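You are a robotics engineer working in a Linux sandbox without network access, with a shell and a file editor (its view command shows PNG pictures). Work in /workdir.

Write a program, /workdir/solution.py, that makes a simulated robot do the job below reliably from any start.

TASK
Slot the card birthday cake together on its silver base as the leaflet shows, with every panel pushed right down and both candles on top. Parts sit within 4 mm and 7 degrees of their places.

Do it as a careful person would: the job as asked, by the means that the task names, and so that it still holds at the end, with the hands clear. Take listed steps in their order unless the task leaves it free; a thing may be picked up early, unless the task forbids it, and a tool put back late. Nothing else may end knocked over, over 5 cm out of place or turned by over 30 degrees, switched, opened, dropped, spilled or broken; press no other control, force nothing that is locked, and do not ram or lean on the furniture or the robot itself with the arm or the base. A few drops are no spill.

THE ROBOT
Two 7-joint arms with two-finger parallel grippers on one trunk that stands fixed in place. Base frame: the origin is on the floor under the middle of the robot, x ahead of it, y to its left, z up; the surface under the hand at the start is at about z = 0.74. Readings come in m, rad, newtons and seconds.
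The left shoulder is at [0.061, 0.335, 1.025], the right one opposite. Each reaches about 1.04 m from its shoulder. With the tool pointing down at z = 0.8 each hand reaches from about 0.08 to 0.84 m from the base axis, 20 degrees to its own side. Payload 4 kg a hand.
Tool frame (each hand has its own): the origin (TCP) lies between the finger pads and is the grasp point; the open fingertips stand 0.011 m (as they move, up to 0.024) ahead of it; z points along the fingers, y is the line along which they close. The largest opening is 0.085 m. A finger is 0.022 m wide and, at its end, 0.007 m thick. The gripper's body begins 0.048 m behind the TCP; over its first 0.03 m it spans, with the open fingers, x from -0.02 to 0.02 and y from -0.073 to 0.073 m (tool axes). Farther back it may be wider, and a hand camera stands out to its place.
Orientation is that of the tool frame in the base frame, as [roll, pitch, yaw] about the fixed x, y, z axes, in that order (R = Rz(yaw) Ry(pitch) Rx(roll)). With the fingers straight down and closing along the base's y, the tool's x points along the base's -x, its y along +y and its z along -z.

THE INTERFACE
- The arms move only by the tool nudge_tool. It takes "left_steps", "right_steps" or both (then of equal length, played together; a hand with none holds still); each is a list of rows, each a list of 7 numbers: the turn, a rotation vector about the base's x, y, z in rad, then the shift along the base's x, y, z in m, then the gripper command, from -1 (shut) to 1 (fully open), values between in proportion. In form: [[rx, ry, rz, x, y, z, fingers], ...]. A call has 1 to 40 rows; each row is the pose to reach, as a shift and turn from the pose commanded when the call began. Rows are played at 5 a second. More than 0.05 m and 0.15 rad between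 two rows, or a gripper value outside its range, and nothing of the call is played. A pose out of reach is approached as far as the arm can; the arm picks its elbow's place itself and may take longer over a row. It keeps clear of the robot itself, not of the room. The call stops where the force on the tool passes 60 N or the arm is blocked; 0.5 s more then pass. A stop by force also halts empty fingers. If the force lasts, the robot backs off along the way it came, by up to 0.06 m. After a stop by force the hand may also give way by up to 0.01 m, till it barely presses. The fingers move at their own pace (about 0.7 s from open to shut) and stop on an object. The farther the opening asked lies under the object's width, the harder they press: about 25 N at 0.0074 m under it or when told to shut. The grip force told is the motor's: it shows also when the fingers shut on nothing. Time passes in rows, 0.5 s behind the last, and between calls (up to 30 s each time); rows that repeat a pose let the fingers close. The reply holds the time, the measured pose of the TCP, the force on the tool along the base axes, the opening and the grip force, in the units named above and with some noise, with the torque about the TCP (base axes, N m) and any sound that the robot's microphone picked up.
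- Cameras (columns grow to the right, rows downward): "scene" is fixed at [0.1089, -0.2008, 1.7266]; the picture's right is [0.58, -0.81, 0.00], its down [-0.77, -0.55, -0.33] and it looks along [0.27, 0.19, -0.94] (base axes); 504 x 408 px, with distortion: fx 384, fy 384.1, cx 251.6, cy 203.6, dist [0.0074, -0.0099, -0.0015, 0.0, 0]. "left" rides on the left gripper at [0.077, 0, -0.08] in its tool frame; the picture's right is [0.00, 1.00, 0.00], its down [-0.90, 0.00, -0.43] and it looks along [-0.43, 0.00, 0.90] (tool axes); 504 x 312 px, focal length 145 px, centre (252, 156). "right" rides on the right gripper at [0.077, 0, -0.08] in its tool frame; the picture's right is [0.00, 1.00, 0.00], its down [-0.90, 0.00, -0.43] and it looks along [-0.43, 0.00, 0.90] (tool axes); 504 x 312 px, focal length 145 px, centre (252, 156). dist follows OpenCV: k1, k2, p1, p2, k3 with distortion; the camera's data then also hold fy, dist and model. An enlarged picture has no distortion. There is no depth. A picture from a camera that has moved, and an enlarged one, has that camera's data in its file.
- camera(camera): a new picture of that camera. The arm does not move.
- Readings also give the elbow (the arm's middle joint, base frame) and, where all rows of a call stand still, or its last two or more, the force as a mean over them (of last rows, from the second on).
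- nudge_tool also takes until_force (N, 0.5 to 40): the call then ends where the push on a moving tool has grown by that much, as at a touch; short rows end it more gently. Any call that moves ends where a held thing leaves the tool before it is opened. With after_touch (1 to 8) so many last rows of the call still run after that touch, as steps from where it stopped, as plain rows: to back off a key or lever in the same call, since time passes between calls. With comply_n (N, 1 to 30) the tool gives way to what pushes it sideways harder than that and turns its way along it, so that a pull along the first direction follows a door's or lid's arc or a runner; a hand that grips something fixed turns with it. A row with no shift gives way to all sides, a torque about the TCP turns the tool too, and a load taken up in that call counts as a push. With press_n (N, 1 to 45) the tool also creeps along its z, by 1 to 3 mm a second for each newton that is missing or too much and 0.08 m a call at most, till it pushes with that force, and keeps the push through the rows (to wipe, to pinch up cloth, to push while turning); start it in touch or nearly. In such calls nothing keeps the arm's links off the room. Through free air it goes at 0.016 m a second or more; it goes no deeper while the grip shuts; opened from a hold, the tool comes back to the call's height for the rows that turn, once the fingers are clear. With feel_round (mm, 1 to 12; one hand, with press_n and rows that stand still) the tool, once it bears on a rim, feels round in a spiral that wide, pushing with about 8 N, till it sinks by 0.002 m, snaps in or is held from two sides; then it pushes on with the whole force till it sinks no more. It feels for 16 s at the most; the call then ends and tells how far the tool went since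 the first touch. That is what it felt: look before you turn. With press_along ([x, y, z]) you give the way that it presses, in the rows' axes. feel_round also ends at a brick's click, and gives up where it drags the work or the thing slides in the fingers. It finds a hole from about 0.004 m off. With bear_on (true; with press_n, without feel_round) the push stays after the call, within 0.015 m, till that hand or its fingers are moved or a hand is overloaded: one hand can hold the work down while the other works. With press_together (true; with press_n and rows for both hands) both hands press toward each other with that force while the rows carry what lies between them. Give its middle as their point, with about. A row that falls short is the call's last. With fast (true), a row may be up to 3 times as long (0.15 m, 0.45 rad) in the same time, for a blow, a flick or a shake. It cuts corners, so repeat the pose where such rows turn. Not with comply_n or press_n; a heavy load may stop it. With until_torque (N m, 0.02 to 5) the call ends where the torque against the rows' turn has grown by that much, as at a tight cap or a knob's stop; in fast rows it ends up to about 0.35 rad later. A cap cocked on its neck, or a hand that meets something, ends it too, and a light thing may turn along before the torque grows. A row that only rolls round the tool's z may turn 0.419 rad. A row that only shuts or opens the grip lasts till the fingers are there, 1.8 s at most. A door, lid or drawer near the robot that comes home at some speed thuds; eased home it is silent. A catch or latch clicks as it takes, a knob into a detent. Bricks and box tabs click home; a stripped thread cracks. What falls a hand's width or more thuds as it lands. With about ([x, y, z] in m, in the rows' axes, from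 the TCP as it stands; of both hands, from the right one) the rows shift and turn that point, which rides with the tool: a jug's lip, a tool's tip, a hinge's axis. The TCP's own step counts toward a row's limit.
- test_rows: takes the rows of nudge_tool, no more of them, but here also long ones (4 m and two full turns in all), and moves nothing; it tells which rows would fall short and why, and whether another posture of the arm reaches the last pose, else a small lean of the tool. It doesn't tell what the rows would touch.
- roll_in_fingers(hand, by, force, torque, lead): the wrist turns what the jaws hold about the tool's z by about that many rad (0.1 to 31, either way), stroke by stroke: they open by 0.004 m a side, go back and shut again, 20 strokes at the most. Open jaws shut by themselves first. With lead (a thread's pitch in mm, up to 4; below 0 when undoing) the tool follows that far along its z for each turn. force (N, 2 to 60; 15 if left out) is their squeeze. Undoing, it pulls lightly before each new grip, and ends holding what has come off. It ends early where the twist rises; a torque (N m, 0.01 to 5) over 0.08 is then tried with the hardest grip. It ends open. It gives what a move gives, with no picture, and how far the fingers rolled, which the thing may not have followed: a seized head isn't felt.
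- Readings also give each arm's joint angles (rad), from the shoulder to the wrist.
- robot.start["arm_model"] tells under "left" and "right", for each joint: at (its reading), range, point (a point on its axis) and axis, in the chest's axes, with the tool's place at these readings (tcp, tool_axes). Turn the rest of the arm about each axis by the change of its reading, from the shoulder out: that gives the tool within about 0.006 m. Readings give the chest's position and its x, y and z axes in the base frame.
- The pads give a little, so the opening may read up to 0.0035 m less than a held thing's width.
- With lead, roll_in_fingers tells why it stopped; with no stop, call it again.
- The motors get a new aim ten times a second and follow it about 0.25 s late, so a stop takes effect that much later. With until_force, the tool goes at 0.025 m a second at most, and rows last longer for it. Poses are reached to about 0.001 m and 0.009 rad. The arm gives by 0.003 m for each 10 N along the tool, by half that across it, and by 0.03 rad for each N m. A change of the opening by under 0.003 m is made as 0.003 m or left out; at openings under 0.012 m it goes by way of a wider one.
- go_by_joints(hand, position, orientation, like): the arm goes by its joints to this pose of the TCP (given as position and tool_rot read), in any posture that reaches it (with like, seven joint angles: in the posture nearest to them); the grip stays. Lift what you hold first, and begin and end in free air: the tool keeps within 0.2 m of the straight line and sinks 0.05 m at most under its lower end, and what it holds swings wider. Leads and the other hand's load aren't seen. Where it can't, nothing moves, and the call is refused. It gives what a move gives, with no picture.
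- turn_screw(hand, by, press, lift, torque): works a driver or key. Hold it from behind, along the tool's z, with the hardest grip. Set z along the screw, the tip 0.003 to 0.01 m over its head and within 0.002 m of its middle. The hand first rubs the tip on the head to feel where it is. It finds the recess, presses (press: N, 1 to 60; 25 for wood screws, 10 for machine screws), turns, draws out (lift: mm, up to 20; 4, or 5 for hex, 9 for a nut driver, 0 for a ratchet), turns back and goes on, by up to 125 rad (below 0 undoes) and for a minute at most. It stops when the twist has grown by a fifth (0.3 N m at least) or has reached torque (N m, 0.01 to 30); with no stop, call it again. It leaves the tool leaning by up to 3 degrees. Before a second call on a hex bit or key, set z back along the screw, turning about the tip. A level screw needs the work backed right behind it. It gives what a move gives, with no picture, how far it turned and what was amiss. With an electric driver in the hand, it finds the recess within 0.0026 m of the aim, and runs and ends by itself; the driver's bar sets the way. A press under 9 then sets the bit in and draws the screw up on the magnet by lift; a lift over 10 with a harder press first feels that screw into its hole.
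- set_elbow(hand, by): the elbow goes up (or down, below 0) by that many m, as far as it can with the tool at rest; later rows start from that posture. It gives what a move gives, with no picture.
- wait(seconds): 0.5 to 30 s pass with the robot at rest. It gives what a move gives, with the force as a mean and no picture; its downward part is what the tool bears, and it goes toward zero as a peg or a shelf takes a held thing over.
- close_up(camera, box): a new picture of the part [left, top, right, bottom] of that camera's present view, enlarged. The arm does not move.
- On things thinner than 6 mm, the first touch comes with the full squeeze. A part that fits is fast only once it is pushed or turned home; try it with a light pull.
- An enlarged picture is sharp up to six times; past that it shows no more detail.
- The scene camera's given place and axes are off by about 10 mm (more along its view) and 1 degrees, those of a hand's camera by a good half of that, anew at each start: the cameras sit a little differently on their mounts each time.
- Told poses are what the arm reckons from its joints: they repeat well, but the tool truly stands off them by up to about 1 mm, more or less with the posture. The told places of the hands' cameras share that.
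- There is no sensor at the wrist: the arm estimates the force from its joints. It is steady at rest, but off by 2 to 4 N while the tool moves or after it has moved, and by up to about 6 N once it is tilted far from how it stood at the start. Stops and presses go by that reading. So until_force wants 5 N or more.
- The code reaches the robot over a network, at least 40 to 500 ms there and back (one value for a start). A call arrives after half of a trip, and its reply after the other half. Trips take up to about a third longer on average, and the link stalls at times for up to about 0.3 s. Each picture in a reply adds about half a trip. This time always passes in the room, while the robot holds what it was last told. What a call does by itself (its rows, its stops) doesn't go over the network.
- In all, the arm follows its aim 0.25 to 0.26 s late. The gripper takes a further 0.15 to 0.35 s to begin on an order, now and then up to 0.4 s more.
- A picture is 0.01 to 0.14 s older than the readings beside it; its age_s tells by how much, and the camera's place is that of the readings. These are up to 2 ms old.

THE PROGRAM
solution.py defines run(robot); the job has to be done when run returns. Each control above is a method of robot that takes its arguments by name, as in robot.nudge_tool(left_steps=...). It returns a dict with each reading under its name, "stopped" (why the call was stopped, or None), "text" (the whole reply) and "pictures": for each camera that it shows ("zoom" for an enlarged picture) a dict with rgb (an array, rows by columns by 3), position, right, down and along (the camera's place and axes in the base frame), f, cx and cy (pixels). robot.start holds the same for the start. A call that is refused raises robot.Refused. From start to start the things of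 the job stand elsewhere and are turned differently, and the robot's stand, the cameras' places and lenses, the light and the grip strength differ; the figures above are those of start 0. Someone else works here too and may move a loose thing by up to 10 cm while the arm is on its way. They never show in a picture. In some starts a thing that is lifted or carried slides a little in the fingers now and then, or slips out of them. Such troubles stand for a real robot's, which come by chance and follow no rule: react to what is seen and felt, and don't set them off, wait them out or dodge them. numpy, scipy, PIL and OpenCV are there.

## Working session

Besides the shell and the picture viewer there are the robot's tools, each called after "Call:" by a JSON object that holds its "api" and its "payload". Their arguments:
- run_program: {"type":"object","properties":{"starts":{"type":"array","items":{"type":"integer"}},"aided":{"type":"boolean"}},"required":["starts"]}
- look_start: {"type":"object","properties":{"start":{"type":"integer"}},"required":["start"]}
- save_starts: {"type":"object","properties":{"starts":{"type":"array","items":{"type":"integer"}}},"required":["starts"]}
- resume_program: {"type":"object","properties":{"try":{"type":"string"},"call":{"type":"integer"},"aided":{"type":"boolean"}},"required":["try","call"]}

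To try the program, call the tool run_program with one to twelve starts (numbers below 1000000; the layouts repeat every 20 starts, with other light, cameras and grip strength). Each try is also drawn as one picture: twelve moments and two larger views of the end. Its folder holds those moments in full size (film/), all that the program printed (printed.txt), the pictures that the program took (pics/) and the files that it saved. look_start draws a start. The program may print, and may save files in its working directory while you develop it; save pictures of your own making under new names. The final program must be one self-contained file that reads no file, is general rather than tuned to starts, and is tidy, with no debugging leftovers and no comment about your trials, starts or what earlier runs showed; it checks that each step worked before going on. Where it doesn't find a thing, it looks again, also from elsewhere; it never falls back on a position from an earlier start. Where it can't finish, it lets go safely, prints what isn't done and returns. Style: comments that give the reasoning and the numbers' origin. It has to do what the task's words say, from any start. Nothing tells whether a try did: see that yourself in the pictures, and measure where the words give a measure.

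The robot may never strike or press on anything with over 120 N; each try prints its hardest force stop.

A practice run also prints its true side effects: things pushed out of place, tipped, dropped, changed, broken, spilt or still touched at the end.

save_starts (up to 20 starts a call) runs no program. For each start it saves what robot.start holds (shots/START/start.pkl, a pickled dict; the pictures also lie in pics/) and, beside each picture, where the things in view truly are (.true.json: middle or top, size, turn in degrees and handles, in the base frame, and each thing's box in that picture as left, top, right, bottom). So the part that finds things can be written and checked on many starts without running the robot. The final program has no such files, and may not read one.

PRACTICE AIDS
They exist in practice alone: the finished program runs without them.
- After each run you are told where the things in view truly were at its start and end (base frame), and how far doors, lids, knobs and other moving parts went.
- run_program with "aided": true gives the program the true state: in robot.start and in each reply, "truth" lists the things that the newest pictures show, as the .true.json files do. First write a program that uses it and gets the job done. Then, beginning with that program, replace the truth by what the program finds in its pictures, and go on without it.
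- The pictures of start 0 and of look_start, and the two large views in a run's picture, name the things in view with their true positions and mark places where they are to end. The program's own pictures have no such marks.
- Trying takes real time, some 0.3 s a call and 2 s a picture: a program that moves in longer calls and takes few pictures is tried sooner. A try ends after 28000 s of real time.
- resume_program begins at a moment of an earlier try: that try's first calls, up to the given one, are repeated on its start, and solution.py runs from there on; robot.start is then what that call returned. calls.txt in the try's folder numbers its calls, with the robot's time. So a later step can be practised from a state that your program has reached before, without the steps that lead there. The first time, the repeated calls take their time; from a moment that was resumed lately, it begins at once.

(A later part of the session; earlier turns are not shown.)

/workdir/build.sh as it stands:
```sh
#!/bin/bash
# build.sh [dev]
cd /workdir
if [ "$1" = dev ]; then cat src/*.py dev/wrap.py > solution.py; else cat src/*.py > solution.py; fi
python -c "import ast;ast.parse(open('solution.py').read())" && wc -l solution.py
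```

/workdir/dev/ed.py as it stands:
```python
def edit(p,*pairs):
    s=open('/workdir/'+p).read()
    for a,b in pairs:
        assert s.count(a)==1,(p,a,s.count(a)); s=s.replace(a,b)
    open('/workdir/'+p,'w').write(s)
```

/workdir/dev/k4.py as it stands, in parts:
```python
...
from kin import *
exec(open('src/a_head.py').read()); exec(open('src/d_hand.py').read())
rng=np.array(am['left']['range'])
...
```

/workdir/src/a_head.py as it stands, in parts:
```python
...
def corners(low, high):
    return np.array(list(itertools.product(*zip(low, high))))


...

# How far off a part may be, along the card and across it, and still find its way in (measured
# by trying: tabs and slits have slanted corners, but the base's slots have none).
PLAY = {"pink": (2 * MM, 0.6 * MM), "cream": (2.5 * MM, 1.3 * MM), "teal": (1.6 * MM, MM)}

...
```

```bash
cd /workdir && cat src/c_parts.py; cat dev/summ.py; cat dev/t53.py; ls dev/x*.py | xargs -I{} sh -c 'echo {}; head -2 {}'
```

```text
# -------------------------------------------------------------------------- seeing the parts

def board_area(view, places):
    """Which of a grid's places lie within the outline of the largest blue patch."""
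    labels, count = ndimage.label(view.sample(view.board(), places, outside=0) > 0.5)
    if not count:
        raise Trouble("the board is not in view")
    largest = labels == 1 + np.bincount(labels.ravel())[1:].argmax()
    hull = cv2.convexHull(np.argwhere(largest.T))
    return cv2.fillConvexPoly(np.zeros(labels.shape, np.uint8), hull, 1) > 0


def survey(view, base, part):
    """Rough poses of what may be this part on the board, the likeliest first.

    A candle is a teal patch. A panel is a long patch that is not blue, within the board's
    outline, and pink or not; its length tells its size well enough to sort by.
    """
    step = 1.5 * MM
    level = base.p + Z * (part.height / 2 - BASE_THICKNESS)
    places = grid(level, 0.48, step)
    on_board = ndimage.binary_erosion(board_area(view, places), iterations=4)
    # Whatever is seen through the space over the base belongs to the cake.
    sight = (view.camera.p - places) / (view.camera.p[2] - level[2])
    for height in np.linspace(0, NOTCH_SEAT + CANDLE_HEIGHT, 5):
        passes = places + sight * (base.p[2] + height - level[2])
        on_board &= length(passes[..., :2] - base.p[:2]) > BASE_RADIUS * (1 - 5 * height) + 5 * MM

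    thing = view.teal() if part.colour == "teal" else 1 - view.board()
    labels, _ = ndimage.label(on_board & (view.sample(thing, places, outside=0) > 0.5),
                              np.ones((3, 3)))
    pink = view.sample(view.pink(), places, outside=0)
    found = []
    for label in 1 + np.flatnonzero(np.bincount(labels.ravel())[1:] * step ** 2 > 30 * MM ** 2):
        patch = labels == label
        points = places[patch]
        way = np.linalg.eigh(np.cov(points.T))[1][:, -1]
        along = (points - points.mean(axis=0)) @ way
        middle = points.mean(axis=0) + way * (along.max() + along.min()) / 2
        foot = middle + Z * (part.tab - part.height / 2)
        colour = "pink" if pink[patch].mean() > 0.15 else "cream"
        if part.colour == "teal":
            found.append((-len(points), upright(foot, QUARTER)))
        elif part.colour == colour and np.ptp(along) > 0.6 * part.width:
            # Of two alike the farther goes first: that frees the nearer one's face to be seen.
            doubt = abs(np.ptp(along) - part.width) - 0.1 * middle[0]
            found.append((doubt, upright(foot, np.arctan2(way[1], way[0]))))
    # Patches farther to the side are cut by the picture's edge.
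    return [pose for _, pose in sorted(found, key=lambda entry: entry[0])
            if abs(pose.p[1] - view.camera.p[1]) < 0.41]


def dot_rows(part):
    """The panel's printed dots, tier by tier, less those that a slit cuts.

    Slits go half way through the height at their place: from above on pink panels, from below
    on cream ones.
    """
    widths = np.array([width for width, _ in part.tiers])
    slits = SLOTS[abs(SLOTS) < part.width / 2]
    slit_ends = np.array([TIER_TOPS[(widths > 2 * abs(x)).sum() - 1] / 2 for x in slits])
    rows = []
    for (width, count), z in zip(part.tiers, DOT_HEIGHTS):
        cuts = z + DOT_RADIUS > slit_ends if part.colour == "pink" else z - DOT_RADIUS < slit_ends
        xs = (np.arange(count) - (count - 1) / 2) * width / count
        whole = (abs(xs[:, None] - slits[cuts]) > DOT_RADIUS + SLOT_WIDTH / 2).all(axis=1)
        rows.append(xs[whole, None] * X + z * Z)
    return rows


def find_dots(view, distance):
    """Pixels of small red blobs (by the Hessian's determinant), for dots at this distance.

    A dot answers with 0.06 even when it is blurred and seen aslant. The red over green of the
    card is about 0 or more, that of the board's grid, which has the dots' pitch, under -0.3.
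    """
    sigma = max(1.0, 0.65 * DOT_RADIUS * view.f / distance)
    red, uu, vv, uv, du, dv = (ndimage.gaussian_filter(view.ratio("r", "g"), sigma, order=order)
                               for order in ((0, 0), (0, 2), (2, 0), (1, 1), (0, 1), (1, 0)))
    det = uu * vv - uv ** 2
    blob = np.sqrt(np.maximum(det, 0)) * sigma ** 2 * (uu < 0)
    peak = (blob == ndimage.maximum_filter(blob, 2 * int(sigma) + 3)) & (blob > 0.03) & (red > -0.1)
    v, u = np.nonzero(peak)
    to_summit = np.c_[(uv * dv - vv * du)[peak], (uv * du - uu * dv)[peak]] / det[peak][:, None]
    order = np.argsort(-blob[peak])
    return (np.c_[u, v] + to_summit)[order[length(to_summit[order]) < 1.2][:200]]


def match_dots(view, rows, guess, normal, freedom, plausible):
    """A panel's pose from these rows of dots, or None. It may have moved square to the normal.

    Any two blobs that lie one pitch apart may be two neighbours in a row. The best few of the
    poses that follow are fitted. Both end dots must show, as a shift by a pitch fits the rest.
    """
    model = np.vstack(rows)
    distance = length(guess(model.mean(axis=0)) - view.camera.p)
    pixels = find_dots(view, distance)
    trials = []
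    for row in map(guess, rows):
        along, gaps = row[-1] - row[0], length(np.diff(row, axis=0))
        pitch = gaps.min()
        middles = ((row[1:] + row[:-1]) / 2)[gaps < 1.5 * pitch]
        seen = view.onto_plane(pixels, row[0], normal)
        for i, j in np.argwhere(abs(length(seen[:, None] - seen) - pitch) < 0.07 * pitch):
            way = seen[j] - seen[i]
            R = turn(normal * np.arctan2(np.cross(along, way) @ normal, along @ way))
            trials += [Pose((seen[i] + seen[j]) / 2 - R @ middle, R) * guess for middle in middles]
    trials = list(filter(plausible, trials))
    if not trials:
        return None
    tree, pixel_mm = cKDTree(pixels), distance / view.f / MM

    def nearest(points):
        """The distance in mm from each point to the nearest blob, and that blob."""
        apart, index = tree.query(view.project(points))
        return apart * pixel_mm, pixels[index]

    doubts = nearest(np.array([pose(model) for pose in trials]))[0].clip(max=2.5).sum(axis=1)
    best, best_share = None, 0.6
    for pose in (trials[k] for k in np.argsort(doubts)[:6]):
        face = model + Y * CARD / 2 * np.sign(pose.inverse()(view.camera.p)[1])
        for limit in (2.5, 1.5, 0.8):
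            apart, blobs = nearest(pose(face))
            hit = apart < limit
            pose = fit_pose(pose, lambda p: (view.project(p(face)) - blobs)[hit].ravel() * pixel_mm,
                            freedom, noise=0.1)
        hit = nearest(pose(face))[0] < 0.5
        if hit[0] and hit[len(rows[0]) - 1] and hit.mean() > best_share:
            best, best_share = pose, hit.mean()
    return best


def match_print(view, part, poses):
    """For each pose, how much of the panel's print shows where it puts it, from 0 to 1.

    Each tier ends in a band of icing: white on the pink card, brown on the cream one.
    """
    heights = np.arange(HOLDER + MM / 2, part.height, MM)
    tier = np.searchsorted(TIER_TOPS, heights)
    along = np.array(part.tiers)[tier, :1] * np.linspace(-0.46, 0.46, 16)
    points = np.array([pose(along[..., None] * X + heights[:, None, None] * Z) for pose in poses])
    icing = TIER_TOPS[tier] - heights < ICING
    pink, brown = view.pink(), view.brown()
    pale = (1 - pink) * (1 - brown) * (1 - view.board())
    card, band = (pink, pale) if part.colour == "pink" else (pale, brown)
    return (view.sample(card, points[:, ~icing], 0).mean(axis=(1, 2))
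            * view.sample(band, points[:, icing], 0).mean(axis=(1, 2)))


def candle_outline(camera, low, high):
    """The silhouette of the teal body between two heights, for a camera in the candle's frame."""
    points, normals = [], []
    for side in (-1, 1):
        for z in np.linspace(low + 2 * MM, high - 2 * MM, 14):
            points.append([side * CANDLE_WIDTH / 2, 0, z])
            normals.append(side * X)
        for x in np.linspace(5, 7, 5) * MM:       # beside the slit below and the flame above
            points.append([side * x, 0, low if low == 0 else high])
            normals.append(-Z if low == 0 else Z)
    points, normals = np.array(points), np.array(normals)
    # Where the camera sees the card's cut edge, the silhouette is that of the far face.
    edge_shows = ((camera - points) * normals).sum(axis=1) > 0
    points[:, 1] = np.where(edge_shows, -1, 1) * np.sign(camera[1]) * CARD / 2
    return points, normals, Y


def match_candle(view, guess, low, high, freedom):
    """The candle's pose from its teal body between two heights, or None.

    A coarse search over the free changes for teal inside the outline and none outside it
    starts the edge fit.
    """
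    teal = view.teal()
    outline = points, normals, _ = candle_outline(guess.inverse()(view.camera.p), low, high)
    ticks = [np.linspace(-reach, reach, 15) if reach else [0] for reach in freedom]
    trials = [guess.varied(change) for change in itertools.product(*ticks)]
    flanks = np.array([points - normals * 2 * MM, points + normals * 2 * MM])
    inside, outside = view.sample(teal, np.array([pose(flanks) for pose in trials]), 0).sum(2).T
    pose = trials[(inside - outside).argmax()]
    pose, edges = fit_outline(view, teal, 0.3, pose, outline, freedom, [3 * MM, 2 * MM])
    return pose if edges.agreeing(pose, within=0.8) > 0.7 * len(points) else None


def match_standing(view, part, guess):
    """The pose of the part that stands upright within 0.04 m of the guess, or None."""
    if part.tiers:
        pose = match_dots(view, dot_rows(part), guess, Z, [3 * MM, 3 * MM, MM, 0.02, 0.01, 0.05],
                          lambda trial: length(trial.p - guess.p) < 0.04)
    else:
        places = grid(guess(Z * (HOLDER + CANDLE_BODY) / 2), 0.04, MM)
        teal = ndimage.gaussian_filter(view.sample(view.teal(), places, outside=0), 5)
        middle = Pose(places[np.unravel_index(teal.argmax(), teal.shape)], guess.R)
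        pose = match_candle(view, middle.at_height(guess.p[2]), HOLDER + 4 * MM, CANDLE_BODY,
                            [6 * MM, 6 * MM, 0, 0, 0, 1.0])
    # The board's height is known better than the dots tell it.
    return pose and upright(pose(Z * part.height / 2), pose.yaw).at_height(guess.p[2])


def match_held(view, part, guess):
    """The pose of the held part, or None. It can only have slid between the pads' faces."""
    if part.tiers:
        return match_dots(view, dot_rows(part), guess, guess.R[:, 1],
                          [0.01, MM, 0.01, 0.005, 0.1, 0.005],
                          lambda trial: length(trial.p - guess.p) < 0.04
                          and length(turn_between(guess.R, trial.R)) < 0.4)
    return match_candle(view, guess, 0, CANDLE_HEIGHT - part.grip_depth - 2 * MM,
                        [16 * MM, 0, 12 * MM, 0, 0.5, 0])


def match_fallen(view, part, clutter, standing):
    """The pose of a panel that lies or leans somewhere in the picture, or None.

    Any two blobs may be the ends of its bottom row of dots, unless they lie on one row of a
    standing panel; the row's length then tells their distance. The icing and the other dots tell
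    how the panel is rolled round that row, and it can neither reach into what it rests on nor
    float over it.
    """
    rows, outline, to_row = dot_rows(part), part.outline(), Pose(-Z * DOT_HEIGHTS[0])
    row, board = to_row(rows[0]), Z * clutter.board
    distance = length(view.onto_plane(view.size / 2, board, Z) - view.camera.p)
    pixels = find_dots(view, distance)
    tree, pixel_mm = cKDTree(pixels), distance / view.f / MM

    def nearest(points):
        apart, index = tree.query(view.project(points))
        return (apart * pixel_mm).clip(max=2).mean(axis=-1), pixels[index]

    rays = view.onto_plane(pixels, board, Z) - view.camera.p
    pairs = np.triu(length(rays[:, None] - rays) > np.ptp(row) / 2)       # not seen end on
    for other, pose in standing:
        for z in DOT_HEIGHTS[:len(other.tiers)]:
            along, across, _ = abs(pose.inverse()(view.onto_plane(pixels, pose(Z * z), Z))).T
            on_row = (along < other.width / 2 + 10 * MM) & (across < 6 * MM)
            pairs &= ~np.outer(on_row, on_row)
    # A row that slopes has its ends at different distances: ratios 3 % apart cover 35 degrees.
    first, last = (rays[k, None] for k in np.nonzero(pairs))
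    last = last * 1.03 ** np.arange(-10, 11)[:, None]
    nearer = np.ptp(row) / length(last - first)[..., None]
    first, last = view.camera.p + first * nearer, view.camera.p + last * nearer
    lowest = np.minimum(first, last)[..., 2] - clutter.board
    first, last = (end[(lowest > -0.03) & (lowest < 0.09)] for end in (first, last))
    lines = first[:, None] + (last - first)[:, None] * (row[:, :1] / np.ptp(row) + 0.5)
    # Rows inside of what is known to stand there are those of other panels.
    within = clutter.height(lines, 8 * MM) > lines[..., 2].clip(clutter.board + HOLDER) + 5 * MM
    lines = lines[within.mean(axis=1) < 0.8]
    doubts, blobs = nearest(lines)
    order = np.argsort(doubts)[:(doubts < 1.3).sum()]
    # The best slope of each pair is enough.
    _, firsts = np.unique(blobs[order][:, [0, -1]].reshape(-1, 4), axis=0, return_index=True)

    rolls = [Pose(R=turn(X * roll)) * to_row for roll in np.radians(np.arange(0, 360, 2))]
    best, best_score = None, 0.35                 # the right pose scores 0.45 to 0.9
    for k in order[np.sort(firsts)[:12]]:
        way = (lines[k, -1] - lines[k, 0]) / np.ptp(row)
        slope = Pose(R=turn(-Y * np.arcsin(way[2])))
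        line = fit_pose(upright(lines[k].mean(axis=0), np.angle(flat(way))) * slope,
                        lambda p: (view.project(p(row)) - blobs[k]).ravel() * pixel_mm,
                        [0.02, 0.02, 0.05, 0, 0.3, 0.05], noise=0.1)
        poses = [line * roll for roll in rolls]
        dots = np.array([pose(np.vstack(rows)) for pose in poses])
        rims = np.array([pose(outline) for pose in poses])
        gaps = rims[..., 2] - clutter.height(rims)
        sunk = ramp(-gaps, 0, 10 * MM).mean(axis=1)
        afloat = ramp(gaps.min(axis=1), 5 * MM, 40 * MM)
        # Rolls mirrored about the line of sight look alike: the one on its head is less likely.
        on_head = 0.15 * ramp(np.array([-pose.R[2, 2] for pose in poses]), 0.3, 0.5)
        scores = match_print(view, part, poses) - nearest(dots)[0] / 2 - sunk - afloat - on_head
        if scores.max() > best_score:
            best, best_score = poses[scores.argmax()], scores.max()
    return best


def locate_patches(views, colour):
    """Where patches of this colour may be: the points where their rays from two views meet."""
    def rays(view):
        labels, _ = ndimage.label(colour(view) > 0.5)
        large = 1 + np.flatnonzero(np.bincount(labels.ravel())[1:] > 10)
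        pixels = np.reshape(ndimage.center_of_mass(labels > 0, labels, large), (-1, 2))[:, ::-1]
        return view.rays(pixels) @ view.camera.R.T

    eyes = np.array([view.camera.p for view in views])
    for first, second in itertools.product(*map(rays, views)):
        reaches = np.linalg.lstsq(np.c_[first, -second], eyes[1] - eyes[0], rcond=None)[0]
        ends = eyes + reaches[:, None] * [first, second]
        if length(ends[1] - ends[0]) < 4 * MM:
            yield ends.mean(axis=0)


def match_fallen_candle(views, standing):
    """The pose of a candle that is not one of the standing ones, from two pictures, or None.

    The middles of its flame and its body, 25 mm apart, give its axis. It is rolled round that
    till teal shows inside its long sides and not outside them.
    """
    known = [pose(Z * FLAME_MIDDLE) for part, pose in standing if not part.tiers]
    rolls = np.radians(np.arange(0, 180, 3))
    sides = np.array([[x, 0, z] for x in (-1, 1) for z in np.linspace(0.3, 0.9, 8)])
    inside, outside = (sides * [CANDLE_WIDTH / 2 + by, 0, CANDLE_BODY] for by in (-2 * MM, 2 * MM))
    flames, bodies = locate_patches(views, View.flame), locate_patches(views, View.teal)
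    best, best_score = None, 0.5                  # the right pose scores 0.75 and more
    for flame, body in itertools.product(flames, bodies):
        apart = length(flame - body)
        if abs(apart - 25 * MM) > 7 * MM or (length(known - flame) < 12 * MM).any():
            continue
        axis = Pose(flame, Rotation.align_vectors([flame - body], [Z])[0].as_matrix())
        poses = [axis * upright(-Z * FLAME_MIDDLE, roll) for roll in rolls]
        points = np.array([[pose(inside), pose(outside)] for pose in poses])
        teal = np.mean([view.sample(view.teal(), points, outside=0) for view in views], axis=(0, 3))
        scores = ndimage.gaussian_filter1d(teal[:, 0] - teal[:, 1], 4, mode="wrap")
        if scores.max() > best_score:
            best, best_score = poses[scores.argmax()], scores.max()
    return best


"""Summary of dev runs: python dev/summ.py 014"""
import sys,glob,re,pickle,numpy as np
for d in sorted(glob.glob(f'/workdir/runs/{sys.argv[1]}_start*'),key=lambda d:int(d.split('start')[1])):
    L=open(d+'/log.txt').read().split('\n'); R=pickle.load(open(d+'/rec.pkl','rb'))
    O=[o for n,k,o in R if isinstance(o,dict) and 'left_elbow' in o]
    taps=[];n=0;press=[];t0=0;held=[]
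    for i,l in enumerate(L):
        if ' note ' in l: n+=1
        if ' take ' in l: t0=float(l.split()[0])
        if ' note ' in l and 'True' in l: held.append(float(l.split()[0])-t0)
        if ' lower ' in l: taps.append('%d%s'%(n,'' if 'True' in l else 'x')); n=0
        if ' press_down ' in l: press.append('%.1f'%(float(L[i-1].split('short')[1].split()[0])-6))
    lean=[re.search(r'lean (\S+)',l).group(1) for l in L if 'see_candle' in l and 'lean' in l]
    print('==',d.split('/')[-1],'t=%d'%O[-1]['clock'],open(d+'/printed.txt').read().strip()[:150].replace('\n',' | '))
    print('   taps',' '.join(taps),'| press',' '.join(press),'| lean',' '.join(lean),'| held %.1f'%np.mean(held or [0]))
    for l in L:
        e=re.search(r'err \[(.*?)\]',l); bad=e and max(abs(float(v)) for v in e.group(1).split(','))>3
        if bad or re.search('TROUBLE|STOP|TEXT|REFUSED|match_held|put_back|cage|logfail|(take|press_down) .*False|(match_\\w+|track_base|see_candle) None',l): print('  ',l[:170])
import glob,re,numpy as np
for f in sorted(glob.glob('runs/*/log.txt')):
    run=f.split('/')[1]
    if int(run[:3])<26 or int(run[:3])==66: continue
    L=open(f).read().split('\n')
    fm=[l for l in L if 'fit_mount' in l and 'base [' in l]
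    if len(fm)<2: continue
    b=np.array([float(x) for x in re.search(r'base \[([^,]*),([^,]*),',fm[0]).groups()])
    part=None;t0=0;k=0;forced=-99
    for i,l in enumerate(L):
        w=l.split()
        if ' take ' in l: part=' '.join(w[3:5]); t0=float(w[0]); k+=1; rg=''
        if ' regrip ' in l: t0=float(w[0]); rg='(regrip)'
        if ' scoop True' in l or ' pinch True' in l: t0=float(w[0]); rg='(scooped)'
        if 'FORCED' in l: forced=float(w[0])
        if 'slipped out' in l and float(w[0])-forced>15:
            nx=[m for m in L[i:i+60] if 'match_fallen' in m and ' at [' in m][:1]
            s=''
            if nx:
                p=[float(x) for x in re.search(r'at \[(.*?)\]',nx[0]).group(1).split(',')]
                s='%s %s'%(np.round(np.array(p[:2])-b).astype(int),re.search(r'up .*? tilt \d+',nx[0]).group(0))
            rest=L[i:]; j=next((n for n,m in enumerate(rest) if re.search(r'#\d+ add ',m)),None)
            print(run,k,part,rg,'+%.1fs'%(float(w[0])-t0),s,'OK %d shoves'%sum(' shove ' in m for m in rest[:j]) if j else 'FAIL')
dev/x0.py

# ======== dev helpers (aided) ========
dev/x1.py
def run(robot):
    robot=_Rec(robot); job=quick_job(robot); L,R=job.hands; B=job.base.p; edge=B[0]-.185
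dev/x10.py
# forced drops in a whole job: each listed part is dropped once on its first carry
_take=Job.take
dev/x11.py
# the robot itself shoves and turns the base between steps, without telling the job
def _shove(job):
dev/x12.py
# where do dropped candles land?
def _ddo(job):
dev/x13.py
# candles only: drop, rescue, check the hold, again
def _dput(job,part):
dev/x14.py
# forced drops in a whole job: each candle is dropped once on its first carry
_take=Job.take
dev/x2.py
def run(robot):
    job=resumed(robot); job.base=upright([.465,.015,.762]); L,R=job.hands; B=job.base.p; edge=B[0]-.185
dev/x20.py

# ======== dev: forced slides of the cream panels (belief is shifted) ========
dev/x21.py
# the tall panels are toppled over the board's far edge
_put=Job.put_in
dev/x22.py
# one tall panel is toppled over the board's far edge; bounded
_put=Job.put_in
dev/x3.py
def run(robot):
    _seed(robot); rng=_DROP['rng']
dev/x4.py
# forced drops in a whole job: each listed part is dropped once on its first carry
_take=Job.take
dev/x5.py

def run(robot):
dev/x6.py

def run(robot):
dev/x7.py
# forced drops on the pink panels only
_take=Job.take
dev/x9.py
# make the pink panels lean in their slots
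def _tip(job,part,s):
```

```bash
cd /workdir && sed -i -E 's/\btrials\b/candidates/g; s/\btrial\b/found/g' src/c_parts.py && PYTHONPATH=dev python - <<'E'
from ed import edit
edit('src/a_head.py',
("""# How far off a part may be, along the card and across it, and still find its way in (measured
# by trying: tabs and slits have slanted corners, but the base's slots have none).
""","""# How far off a part may be, along the card and across it, and still find its way in: the slot's
# clearance and the slanted corners of tabs and slits. The base's slots have no such corners.
"""))
E
./build.sh; awk 'length>100{print FILENAME": "FNR": "$0}' solution.py; grep -n -E 'candidates|\bfound\b' src/c_parts.py
```

```text
1982 solution.py
solution.py: 568:             candidates += [Pose((seen[i] + seen[j]) / 2 - R @ middle, R) * guess for middle in middles]
33:    found = []
43:            found.append((-len(points), upright(foot, QUARTER)))
47:            found.append((doubt, upright(foot, np.arctan2(way[1], way[0]))))
49:    return [pose for _, pose in sorted(found, key=lambda entry: entry[0])
98:    candidates = []
107:            candidates += [Pose((seen[i] + seen[j]) / 2 - R @ middle, R) * guess for middle in middles]
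108:    candidates = list(filter(plausible, candidates))
109:    if not candidates:
118:    doubts = nearest(np.array([pose(model) for pose in candidates]))[0].clip(max=2.5).sum(axis=1)
120:    for pose in (candidates[k] for k in np.argsort(doubts)[:6]):
176:    candidates = [guess.varied(change) for change in itertools.product(*ticks)]
178:    inside, outside = view.sample(teal, np.array([pose(flanks) for pose in candidates]), 0).sum(2).T
179:    pose = candidates[(inside - outside).argmax()]
188:                          lambda found: length(found.p - guess.p) < 0.04)
204:                          lambda found: length(found.p - guess.p) < 0.04
205:                          and length(turn_between(guess.R, found.R)) < 0.4)
```

```bash
cd /workdir && sed -i -E 's/\bcandidates\b/options/g' src/c_parts.py && ./build.sh && awk 'length>100{print FILENAME": "FNR": "$0}' solution.py; grep -n -E '\boptions\b' src/c_parts.py; md5sum solution.py; cp solution.py old/final_v14.py; cp -r src old/src_v14
```

```text
1982 solution.py
98:    options = []
107:            options += [Pose((seen[i] + seen[j]) / 2 - R @ middle, R) * guess for middle in middles]
108:    options = list(filter(plausible, options))
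109:    if not options:
118:    doubts = nearest(np.array([pose(model) for pose in options]))[0].clip(max=2.5).sum(axis=1)
120:    for pose in (options[k] for k in np.argsort(doubts)[:6]):
176:    options = [guess.varied(change) for change in itertools.product(*ticks)]
178:    inside, outside = view.sample(teal, np.array([pose(flanks) for pose in options]), 0).sum(2).T
179:    pose = options[(inside - outside).argmax()]
ec7ebd57b44c1e82114f0e642443eb8f  solution.py
```

Call:
{"api": "run_program", "payload": {"starts": [410,411,412,413,414,415,416,417,418,419]}}

```text
start 410: the program ran to its end; ended at 1023 s after 511 calls; force stops 0; side effects: none; picture: runs/072_start410/film.png
truly, at the start (base frame, m): low pink card panel middle [0.428, 0.255, 0.771], turned -90.0 degrees; medium pink card panel middle [0.597, 0.255, 0.785], turned -90.0 degrees; tall pink card panel middle [0.653, 0.255, 0.798], turned -90.0 degrees; medium pink card panel middle [0.541, 0.255, 0.785], turned -90.0 degrees; low pink card panel middle [0.484, 0.255, 0.771], turned -90.0 degrees; low cream card panel middle [0.484, -0.325, 0.767], turned -90.0 degrees; medium cream card panel middle [0.54, -0.325, 0.781], turned -90.0 degrees; tall cream card panel middle [0.652, -0.325, 0.794], turned -90.0 degrees; medium cream card panel middle [0.596, -0.325, 0.781], turned -90.0 degrees; low cream card panel middle [0.428, -0.325, 0.767], turned -90.0 degrees; card candle middle [0.425, 0.005, 0.777], turned -90.0 degrees; card candle middle [0.425, -0.075, 0.777], turned -90.0 degrees; slotted silver base middle [0.565, -0.035, 0.756], turned -90.0 degrees; blue project board middle [0.54, -0.035, 0.751], turned -90.0 degrees
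truly, at the end (base frame, m): low pink card panel middle [0.508, -0.035, 0.774], turned -90.0 degrees; medium pink card panel middle [0.596, -0.035, 0.788], turned -90.0 degrees; tall pink card panel middle [0.566, -0.035, 0.801], turned -90.0 degrees; medium pink card panel middle [0.536, -0.035, 0.788], turned -90.0 degrees; low pink card panel middle [0.624, -0.035, 0.774], turned -90.0 degrees; low cream card panel middle [0.566, 0.023, 0.779], turned 0.0 degrees; medium cream card panel middle [0.566, -0.065, 0.793], turned 0.0 degrees; tall cream card panel middle [0.566, -0.035, 0.806], turned 0.0 degrees; medium cream card panel middle [0.566, -0.005, 0.793], turned 180.0 degrees; low cream card panel middle [0.566, -0.094, 0.779], turned 0.0 degrees; card candle middle [0.566, -0.02, 0.862], turned 0.0 degrees; card candle middle [0.566, -0.05, 0.862], turned -180.0 degrees; slotted silver base middle [0.566, -0.035, 0.756], turned -90.0 degrees; birthday cake leaflet middle [0.859, -0.118, 0.873], turned -78.0 degrees; blue project board middle [0.54, -0.035, 0.751], turned -90.0 degrees
The cake is built.

start 411: the program ran to its end; ended at 584 s after 315 calls; force stops 0; side effects: none; picture: runs/072_start411/film.png
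truly, at the start (base frame, m): low pink card panel middle [0.328, 0.205, 0.771], turned -90.0 degrees; medium pink card panel middle [0.497, 0.205, 0.785], turned -90.0 degrees; tall pink card panel middle [0.553, 0.205, 0.798], turned -90.0 degrees; medium pink card panel middle [0.441, 0.205, 0.785], turned -90.0 degrees; low pink card panel middle [0.384, 0.205, 0.771], turned -90.0 degrees; low cream card panel middle [0.384, -0.375, 0.767], turned -90.0 degrees; medium cream card panel middle [0.44, -0.375, 0.781], turned -90.0 degrees; tall cream card panel middle [0.552, -0.375, 0.794], turned -90.0 degrees; medium cream card panel middle [0.496, -0.375, 0.781], turned -90.0 degrees; low cream card panel middle [0.328, -0.375, 0.767], turned -90.0 degrees; card candle middle [0.325, -0.045, 0.777], turned -90.0 degrees; card candle middle [0.325, -0.125, 0.777], turned -90.0 degrees; birthday cake leaflet middle [0.765, -0.023, 0.873], turned -76.0 degrees; slotted silver base middle [0.465, -0.085, 0.756], turned -90.0 degrees; blue project board middle [0.44, -0.085, 0.751], turned -90.0 degrees
truly, at the end (base frame, m): low pink card panel middle [0.405, -0.084, 0.774], turned -90.0 degrees; medium pink card panel middle [0.493, -0.085, 0.788], turned -90.0 degrees; tall pink card panel middle [0.463, -0.085, 0.801], turned -90.0 degrees; medium pink card panel middle [0.433, -0.084, 0.788], turned -90.0 degrees; low pink card panel middle [0.521, -0.085, 0.774], turned -90.0 degrees; low cream card panel middle [0.464, -0.027, 0.779], turned 0.0 degrees; medium cream card panel middle [0.463, -0.115, 0.793], turned 0.0 degrees; tall cream card panel middle [0.463, -0.085, 0.806], turned 0.0 degrees; medium cream card panel middle [0.463, -0.055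, 0.793], turned 0.0 degrees; low cream card panel middle [0.463, -0.143, 0.779], turned 0.0 degrees; card candle middle [0.463, -0.1, 0.862], turned 180.0 degrees; card candle middle [0.463, -0.069, 0.862], turned 180.0 degrees; slotted silver base middle [0.464, -0.085, 0.756], turned -90.0 degrees; blue project board middle [0.44, -0.085, 0.751], turned -90.0 degrees; birthday cake leaflet middle [0.765, -0.023, 0.873], turned -76.0 degrees
The cake is built.

start 412: the program ran to its end; ended at 629 s after 369 calls; force stops 0; side effects: none; picture: runs/072_start412/film.png
truly, at the start (base frame, m): low pink card panel middle [0.378, 0.405, 0.771], turned -90.0 degrees; medium pink card panel middle [0.547, 0.405, 0.785], turned -90.0 degrees; tall pink card panel middle [0.603, 0.405, 0.798], turned -90.0 degrees; medium pink card panel middle [0.491, 0.405, 0.785], turned -90.0 degrees; low pink card panel middle [0.434, 0.405, 0.771], turned -90.0 degrees; low cream card panel middle [0.434, -0.175, 0.767], turned -90.0 degrees; medium cream card panel middle [0.49, -0.175, 0.781], turned -90.0 degrees; tall cream card panel middle [0.602, -0.175, 0.794], turned -90.0 degrees; medium cream card panel middle [0.546, -0.175, 0.781], turned -90.0 degrees; low cream card panel middle [0.378, -0.175, 0.767], turned -90.0 degrees; card candle middle [0.375, 0.075, 0.777], turned -90.0 degrees; slotted silver base middle [0.515, 0.115, 0.756], turned -90.0 degrees; blue project board middle [0.49, 0.115, 0.751], turned -90.0 degrees
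truly, at the end (base frame, m): low pink card panel middle [0.457, 0.115, 0.774], turned -90.0 degrees; medium pink card panel middle [0.545, 0.115, 0.788], turned -90.0 degrees; tall pink card panel middle [0.515, 0.115, 0.801], turned -90.0 degrees; medium pink card panel middle [0.485, 0.115, 0.788], turned -90.0 degrees; low pink card panel middle [0.573, 0.115, 0.774], turned -90.0 degrees; low cream card panel middle [0.515, 0.173, 0.779], turned 0.0 degrees; medium cream card panel middle [0.515, 0.085, 0.793], turned 0.0 degrees; tall cream card panel middle [0.515, 0.115, 0.806], turned 0.0 degrees; medium cream card panel middle [0.515, 0.145, 0.793], turned 0.0 degrees; low cream card panel middle [0.514, 0.057, 0.779], turned 0.0 degrees; card candle middle [0.514, 0.129, 0.862], turned 180.0 degrees; card candle middle [0.514, 0.1, 0.862], turned -179.0 degrees; slotted silver base middle [0.515, 0.115, 0.756], turned -90.0 degrees; blue project board middle [0.49, 0.115, 0.751], turned -90.0 degrees
The cake is built.

start 413: the program ran to its end; ended at 621 s after 337 calls; force stops 0; side effects: none; picture: runs/072_start413/film.png
truly, at the start (base frame, m): low pink card panel middle [0.378, 0.355, 0.771], turned -90.0 degrees; medium pink card panel middle [0.547, 0.355, 0.785], turned -90.0 degrees; tall pink card panel middle [0.603, 0.355, 0.798], turned -90.0 degrees; medium pink card panel middle [0.491, 0.355, 0.785], turned -90.0 degrees; low pink card panel middle [0.434, 0.355, 0.771], turned -90.0 degrees; low cream card panel middle [0.434, -0.225, 0.767], turned -90.0 degrees; medium cream card panel middle [0.49, -0.225, 0.781], turned -90.0 degrees; tall cream card panel middle [0.602, -0.225, 0.794],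 turned -90.0 degrees; medium cream card panel middle [0.546, -0.225, 0.781], turned -90.0 degrees; low cream card panel middle [0.378, -0.225, 0.767], turned -90.0 degrees; card candle middle [0.375, 0.105, 0.777], turned -90.0 degrees; card candle middle [0.375, 0.025, 0.777], turned -90.0 degrees; slotted silver base middle [0.515, 0.065, 0.756], turned -90.0 degrees; blue project board middle [0.49, 0.065, 0.751], turned -90.0 degrees; birthday cake leaflet middle [0.806, 0.064, 0.873], turned -90.0 degrees
truly, at the end (base frame, m): low pink card panel middle [0.455, 0.065, 0.774], turned -90.0 degrees; medium pink card panel middle [0.543, 0.065, 0.788], turned -91.0 degrees; tall pink card panel middle [0.513, 0.065, 0.801], turned -91.0 degrees; medium pink card panel middle [0.483, 0.065, 0.788], turned -91.0 degrees; low pink card panel middle [0.571, 0.064, 0.774], turned -90.0 degrees; low cream card panel middle [0.514, 0.123, 0.779], turned 0.0 degrees; medium cream card panel middle [0.513, 0.035, 0.793], turned 0.0 degrees; tall cream card panel middle [0.513, 0.065, 0.806], turned 0.0 degrees; medium cream card panel middle [0.513, 0.095, 0.793], turned 0.0 degrees; low cream card panel middle [0.512, 0.007, 0.779], turned 0.0 degrees; card candle middle [0.513, 0.08, 0.862], turned -180.0 degrees; card candle middle [0.513, 0.05, 0.862], turned 179.0 degrees; slotted silver base middle [0.513, 0.065, 0.756], turned -90.0 degrees; blue project board middle [0.49, 0.065, 0.751], turned -90.0 degrees
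The cake is built.

start 414: the program ran to its end; ended at 675 s after 371 calls; force stops 0; side effects: none; picture: runs/072_start414/film.png
truly, at the start (base frame, m): low pink card panel middle [0.278, 0.305, 0.771], turned -90.0 degrees; medium pink card panel middle [0.447, 0.305, 0.785], turned -90.0 degrees; tall pink card panel middle [0.503, 0.305, 0.798], turned -90.0 degrees; medium pink card panel middle [0.391, 0.305, 0.785], turned -90.0 degrees; low pink card panel middle [0.334, 0.305, 0.771], turned -90.0 degrees; low cream card panel middle [0.334, -0.275, 0.767], turned -90.0 degrees; medium cream card panel middle [0.39, -0.275, 0.781], turned -90.0 degrees; tall cream card panel middle [0.502, -0.275, 0.794], turned -90.0 degrees; medium cream card panel middle [0.446, -0.275, 0.781], turned -90.0 degrees; low cream card panel middle [0.278, -0.275, 0.767], turned -90.0 degrees; card candle middle [0.275, 0.055, 0.777], turned -90.0 degrees; card candle middle [0.275, -0.025, 0.777], turned -90.0 degrees; slotted silver base middle [0.415, 0.015, 0.756], turned -90.0 degrees; birthday cake leaflet middle [0.705, 0.075, 0.873], turned -83.0 degrees; blue project board middle [0.39, 0.015, 0.751], turned -90.0 degrees
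truly, at the end (base frame, m): low pink card panel middle [0.357, 0.019, 0.774], turned -91.0 degrees; medium pink card panel middle [0.445, 0.018, 0.788], turned -91.0 degrees; tall pink card panel middle [0.415, 0.018, 0.801], turned -91.0 degrees; medium pink card panel middle [0.385, 0.019, 0.788], turned -91.0 degrees; low pink card panel middle [0.473, 0.017, 0.774], turned -91.0 degrees; low cream card panel middle [0.416, 0.076, 0.779], turned -1.0 degrees; medium cream card panel middle [0.414, -0.012, 0.793], turned -1.0 degrees; tall cream card panel middle [0.415, 0.018, 0.806], turned -1.0 degrees; medium cream card panel middle [0.415, 0.048, 0.793], turned -1.0 degrees; low cream card panel middle [0.414, -0.04, 0.779], turned -1.0 degrees; card candle middle [0.414, 0.003, 0.862], turned 180.0 degrees; card candle middle [0.415, 0.033, 0.862], turned 179.0 degrees; slotted silver base middle [0.415, 0.018, 0.756], turned -91.0 degrees; blue project board middle [0.39, 0.015, 0.751], turned -90.0 degrees; birthday cake leaflet middle [0.705, 0.075, 0.873], turned -83.0 degrees
The cake is built.

start 415: the program ran to its end; ended at 498 s after 311 calls; force stops 0; side effects: none; picture: runs/072_start415/film.png
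truly, at the start (base frame, m): low pink card panel middle [0.378, 0.355, 0.771], turned -90.0 degrees; medium pink card panel middle [0.547, 0.355, 0.785], turned -90.0 degrees; tall pink card panel middle [0.603, 0.355, 0.798], turned -90.0 degrees; medium pink card panel middle [0.491, 0.355, 0.785], turned -90.0 degrees; low pink card panel middle [0.434, 0.355, 0.771], turned -90.0 degrees; low cream card panel middle [0.434, -0.225, 0.767], turned -90.0 degrees; medium cream card panel middle [0.49, -0.225, 0.781], turned -90.0 degrees; tall cream card panel middle [0.602, -0.225, 0.794], turned -90.0 degrees; medium cream card panel middle [0.546, -0.225, 0.781], turned -90.0 degrees; low cream card panel middle [0.378, -0.225, 0.767], turned -90.0 degrees; card candle middle [0.375, 0.105, 0.777], turned -90.0 degrees; card candle middle [0.375, 0.025, 0.777], turned -90.0 degrees; slotted silver base middle [0.515, 0.065, 0.756], turned -90.0 degrees; blue project board middle [0.49, 0.065, 0.751], turned -90.0 degrees
truly, at the end (base frame, m): low pink card panel middle [0.456, 0.066, 0.774], turned -90.0 degrees; medium pink card panel middle [0.544, 0.066, 0.788], turned -90.0 degrees; tall pink card panel middle [0.514, 0.065, 0.801], turned -90.0 degrees; medium pink card panel middle [0.484, 0.066, 0.788], turned -90.0 degrees; low pink card panel middle [0.572, 0.066, 0.774], turned -90.0 degrees; low cream card panel middle [0.514, 0.124, 0.779], turned 0.0 degrees; medium cream card panel middle [0.514, 0.036, 0.793], turned 0.0 degrees; tall cream card panel middle [0.514, 0.066, 0.806], turned 0.0 degrees; medium cream card panel middle [0.514, 0.096, 0.793], turned 0.0 degrees; low cream card panel middle [0.514, 0.008, 0.779], turned 0.0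 degrees; card candle middle [0.514, 0.05, 0.862], turned -180.0 degrees; card candle middle [0.514, 0.08, 0.862], turned -180.0 degrees; slotted silver base middle [0.514, 0.065, 0.756], turned -90.0 degrees; blue project board middle [0.49, 0.065, 0.751], turned -90.0 degrees; birthday cake leaflet middle [0.805, 0.116, 0.873], turned -101.0 degrees
The cake is built.

start 416: the program ran to its end; ended at 715 s after 376 calls; force stops 0; side effects: none; picture: runs/072_start416/film.png
truly, at the start (base frame, m): low pink card panel middle [0.328, 0.255, 0.771], turned -90.0 degrees; medium pink card panel middle [0.497, 0.255, 0.785], turned -90.0 degrees; tall pink card panel middle [0.553, 0.255, 0.798], turned -90.0 degrees; medium pink card panel middle [0.441, 0.255, 0.785], turned -90.0 degrees; low pink card panel middle [0.384, 0.255, 0.771], turned -90.0 degrees; low cream card panel middle [0.384, -0.325, 0.767], turned -90.0 degrees; medium cream card panel middle [0.44, -0.325, 0.781], turned -90.0 degrees; tall cream card panel middle [0.552, -0.325, 0.794], turned -90.0 degrees; medium cream card panel middle [0.496, -0.325, 0.781], turned -90.0 degrees; low cream card panel middle [0.328, -0.325, 0.767], turned -90.0 degrees; card candle middle [0.325, 0.005, 0.777], turned -90.0 degrees; card candle middle [0.325, -0.075, 0.777], turned -90.0 degrees; birthday cake leaflet middle [0.724, 0.073, 0.873], turned -91.0 degrees; slotted silver base middle [0.465, -0.035, 0.756], turned -90.0 degrees; blue project board middle [0.44, -0.035, 0.751], turned -90.0 degrees
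truly, at the end (base frame, m): low pink card panel middle [0.405, -0.038, 0.774], turned -89.0 degrees; medium pink card panel middle [0.493, -0.037, 0.788], turned -89.0 degrees; tall pink card panel middle [0.463, -0.037, 0.801], turned -89.0 degrees; medium pink card panel middle [0.433, -0.037, 0.788], turned -89.0 degrees; low pink card panel middle [0.521, -0.036, 0.774], turned -89.0 degrees; low cream card panel middle [0.462, 0.021, 0.779], turned 0.0 degrees; medium cream card panel middle [0.464, -0.067, 0.793], turned 1.0 degrees; tall cream card panel middle [0.463, -0.037, 0.806], turned 1.0 degrees; medium cream card panel middle [0.463, -0.007, 0.793], turned 1.0 degrees; low cream card panel middle [0.464, -0.095, 0.779], turned 0.0 degrees; card candle middle [0.464, -0.052, 0.862], turned -180.0 degrees; card candle middle [0.463, -0.022, 0.862], turned 180.0 degrees; birthday cake leaflet middle [0.724, 0.073, 0.873], turned -91.0 degrees; slotted silver base middle [0.463, -0.037, 0.756], turned -89.0 degrees; blue project board middle [0.44, -0.035, 0.751], turned -90.0 degrees
The cake is built.

start 417: the program ran to its end; ended at 831 s after 445 calls; force stops 0; side effects: none; picture: runs/072_start417/film.png
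truly, at the start (base frame, m): low pink card panel middle [0.428, 0.355, 0.771], turned -90.0 degrees; medium pink card panel middle [0.597, 0.355, 0.785], turned -90.0 degrees; tall pink card panel middle [0.653, 0.355, 0.798], turned -90.0 degrees; medium pink card panel middle [0.541, 0.355, 0.785], turned -90.0 degrees; low pink card panel middle [0.484, 0.355, 0.771], turned -90.0 degrees; low cream card panel middle [0.484, -0.225, 0.767], turned -90.0 degrees; medium cream card panel middle [0.54, -0.225, 0.781], turned -90.0 degrees; tall cream card panel middle [0.652, -0.225, 0.794], turned -90.0 degrees; medium cream card panel middle [0.596, -0.225, 0.781], turned -90.0 degrees; low cream card panel middle [0.428, -0.225, 0.767], turned -90.0 degrees; card candle middle [0.425, 0.105, 0.777], turned -90.0 degrees; card candle middle [0.425, 0.025, 0.777], turned -90.0 degrees; slotted silver base middle [0.565, 0.065, 0.756], turned -90.0 degrees; blue project board middle [0.54, 0.065, 0.751], turned -90.0 degrees; birthday cake leaflet middle [0.859, -0.023, 0.873], turned -95.0 degrees
truly, at the end (base frame, m): low pink card panel middle [0.507, 0.065, 0.774], turned -90.0 degrees; medium pink card panel middle [0.595, 0.066, 0.788], turned -90.0 degrees; tall pink card panel middle [0.566, 0.065, 0.801], turned -90.0 degrees; medium pink card panel middle [0.535, 0.065, 0.788], turned -90.0 degrees; low pink card panel middle [0.623, 0.066, 0.774], turned -90.0 degrees; low cream card panel middle [0.565, 0.123, 0.779], turned 0.0 degrees; medium cream card panel middle [0.566, 0.035, 0.793], turned 0.0 degrees; tall cream card panel middle [0.566, 0.065, 0.806], turned 0.0 degrees; medium cream card panel middle [0.565, 0.095, 0.793], turned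 0.0 degrees; low cream card panel middle [0.566, 0.007, 0.779], turned 0.0 degrees; card candle middle [0.566, 0.08, 0.862], turned -180.0 degrees; card candle middle [0.566, 0.05, 0.862], turned -180.0 degrees; slotted silver base middle [0.565, 0.065, 0.756], turned -90.0 degrees; birthday cake leaflet middle [0.859, -0.023, 0.873], turned -95.0 degrees; blue project board middle [0.54, 0.065, 0.751], turned -90.0 degrees
The cake is built.

start 418: the program ran to its end; ended at 1019 s after 560 calls; force stops 0; side effects: none; picture: runs/072_start418/film.png
truly, at the start (base frame, m): low pink card panel middle [0.428, 0.355, 0.771], turned -90.0 degrees; medium pink card panel middle [0.597, 0.355, 0.785], turned -90.0 degrees; tall pink card panel middle [0.653, 0.355, 0.798], turned -90.0 degrees; medium pink card panel middle [0.541, 0.355, 0.785], turned -90.0 degrees; low pink card panel middle [0.484, 0.355, 0.771], turned -90.0 degrees; low cream card panel middle [0.484, -0.225, 0.767], turned -90.0 degrees; medium cream card panel middle [0.54, -0.225, 0.781], turned -90.0 degrees; tall cream card panel middle [0.652, -0.225, 0.794], turned -90.0 degrees; medium cream card panel middle [0.596, -0.225, 0.781], turned -90.0 degrees; low cream card panel middle [0.428, -0.225, 0.767], turned -90.0 degrees; card candle middle [0.425, 0.105, 0.777], turned -90.0 degrees; card candle middle [0.425, 0.025, 0.777], turned -90.0 degrees; slotted silver base middle [0.565, 0.065, 0.756], turned -90.0 degrees; blue project board middle [0.54, 0.065, 0.751], turned -90.0 degrees
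truly, at the end (base frame, m): low pink card panel middle [0.506, 0.068, 0.774], turned 90.0 degrees; medium pink card panel middle [0.594, 0.068, 0.788], turned -90.0 degrees; tall pink card panel middle [0.564, 0.068, 0.801], turned -90.0 degrees; medium pink card panel middle [0.534, 0.068, 0.788], turned -89.0 degrees; low pink card panel middle [0.622, 0.068, 0.774], turned -90.0 degrees; low cream card panel middle [0.563, 0.126, 0.779], turned 0.0 degrees; medium cream card panel middle [0.564, 0.038, 0.793], turned 0.0 degrees; tall cream card panel middle [0.564, 0.068, 0.806], turned 0.0 degrees; medium cream card panel middle [0.564, 0.098, 0.793], turned 0.0 degrees; low cream card panel middle [0.564, 0.01, 0.779], turned 0.0 degrees; card candle middle [0.564, 0.053, 0.862], turned -180.0 degrees; card candle middle [0.564, 0.083, 0.862], turned -180.0 degrees; slotted silver base middle [0.564, 0.068, 0.756], turned -90.0 degrees; blue project board middle [0.54, 0.065, 0.751], turned -90.0 degrees
The cake is built.

start 419: the program ran to its end; ended at 784 s after 405 calls; force stops 0; side effects: none; picture: runs/072_start419/film.png
truly, at the start (base frame, m): low pink card panel middle [0.328, 0.305, 0.771], turned -90.0 degrees; medium pink card panel middle [0.497, 0.305, 0.785], turned -90.0 degrees; tall pink card panel middle [0.553, 0.305, 0.798], turned -90.0 degrees; medium pink card panel middle [0.441, 0.305, 0.785], turned -90.0 degrees; low pink card panel middle [0.384, 0.305, 0.771], turned -90.0 degrees; low cream card panel middle [0.384, -0.275, 0.767], turned -90.0 degrees; medium cream card panel middle [0.44, -0.275, 0.781], turned -90.0 degrees; tall cream card panel middle [0.552, -0.275, 0.794],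 turned -90.0 degrees; medium cream card panel middle [0.496, -0.275, 0.781], turned -90.0 degrees; low cream card panel middle [0.328, -0.275, 0.767], turned -90.0 degrees; card candle middle [0.325, 0.055, 0.777], turned -90.0 degrees; card candle middle [0.325, -0.025, 0.777], turned -90.0 degrees; slotted silver base middle [0.465, 0.015, 0.756], turned -90.0 degrees; blue project board middle [0.44, 0.015, 0.751], turned -90.0 degrees; birthday cake leaflet middle [0.768, -0.01, 0.873], turned -92.0 degrees
truly, at the end (base frame, m): low pink card panel middle [0.41, 0.036, 0.774], turned -89.0 degrees; medium pink card panel middle [0.498, 0.037, 0.788], turned -89.0 degrees; tall pink card panel middle [0.468, 0.037, 0.801], turned -89.0 degrees; medium pink card panel middle [0.438, 0.037, 0.788], turned -89.0 degrees; low pink card panel middle [0.526, 0.037, 0.774], turned -89.0 degrees; low cream card panel middle [0.467, 0.095, 0.779], turned 0.0 degrees; medium cream card panel middle [0.468, 0.007, 0.793], turned 0.0 degrees; tall cream card panel middle [0.468, 0.037, 0.806], turned 0.0 degrees; medium cream card panel middle [0.468, 0.067, 0.793], turned 0.0 degrees; low cream card panel middle [0.469, -0.021, 0.779], turned 0.0 degrees; card candle middle [0.468, 0.022, 0.862], turned -179.0 degrees; card candle middle [0.468, 0.052, 0.862], turned -180.0 degrees; blue project board middle [0.44, 0.015, 0.751], turned -90.0 degrees; slotted silver base middle [0.468, 0.036, 0.756], turned -90.0 degrees
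The cake is built.
```

```bash
cd /workdir; ls runs/072_start410; head -c 900 runs/072_start410/calls.txt; echo; cat dev/sheet.py; ls runs/072_start410/film runs/072_start410/pics | head -40
```

```text
calls.txt
film
film.png
pics
printed.txt
solution.py
1 8.2 s go_by_joints
2 16.2 s go_by_joints
3 16.4 s camera
4 16.7 s camera
5 17.0 s camera
6 19.9 s nudge_tool
7 20.2 s camera
8 23.4 s nudge_tool
9 23.7 s close_up
10 26.9 s nudge_tool
11 27.1 s close_up
12 30.4 s nudge_tool
13 30.7 s close_up
14 33.4 s nudge_tool
15 33.6 s close_up
16 38.1 s go_by_joints
17 40.5 s nudge_tool
18 40.8 s camera
19 44.0 s nudge_tool
20 44.2 s close_up
21 47.5 s nudge_tool
22 47.7 s close_up
23 51.0 s nudge_tool
24 51.2 s close_up
25 54.0 s nudge_tool
26 54.2 s close_up
27 58.7 s go_by_joints
28 59.6 s go_by_joints
29 59.8 s close_up
30 60.9 s go_by_joints
31 61.1 s close_up
32 67.1 s nudge_tool
33 67.3 s close_up
34 68.7 s nudge_tool
35 75.2 s go_by_joints
36 75.5 s close_up
37 77.9 s nudge_tool
38 78.2 s close_up
39 81.9 s nudge_tool
40 86.2 s nudge_tool
41 88.4 s nudge_tool
42 89.9 s nudge_tool
43 93.1 s nudge_tool
44 93.3 s close_up
45 95.1 s nudge_tool
import sys,glob,os,cv2,numpy as np
d,lo,hi,out=sys.argv[1],int(sys.argv[2]),int(sys.argv[3]),sys.argv[4]
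fs=[f for f in sorted(glob.glob(d+'/pics/*.png')) if lo<=int(os.path.basename(f).split('_')[0])<=hi]
T=[]
for f in fs:
    im=cv2.imread(f); im=cv2.resize(im,(210,140),interpolation=cv2.INTER_AREA)
    cv2.putText(im,os.path.basename(f).split('_')[0],(2,14),0,0.5,(0,255,255),1)
    T.append(im)
n=7
while len(T)%n: T.append(np.zeros_like(T[0]))
cv2.imwrite(out,np.vstack([np.hstack(T[i:i+n]) for i in range(0,len(T),n)]))
print(len(fs))
runs/072_start410/film:
00_0s.png
01_38s.png
02_82s.png
03_119s.png
04_169s.png
05_240s.png
06_338s.png
07_478s.png
08_663s.png
09_778s.png
10_913s.png
11_1023s.png

runs/072_start410/pics:
000_left.json
000_left.png
000_right.json
000_right.png
000_scene.json
000_scene.png
005_scene.json
005_scene.png
006_left.json
006_left.png
007_right.json
007_right.png
009_left.json
009_left.png
012_zoom.json
012_zoom.png
014_zoom.json
014_zoom.png
017_zoom.json
017_zoom.png
019_zoom.json
019_zoom.png
023_right.json
023_right.png
026_zoom.json
```

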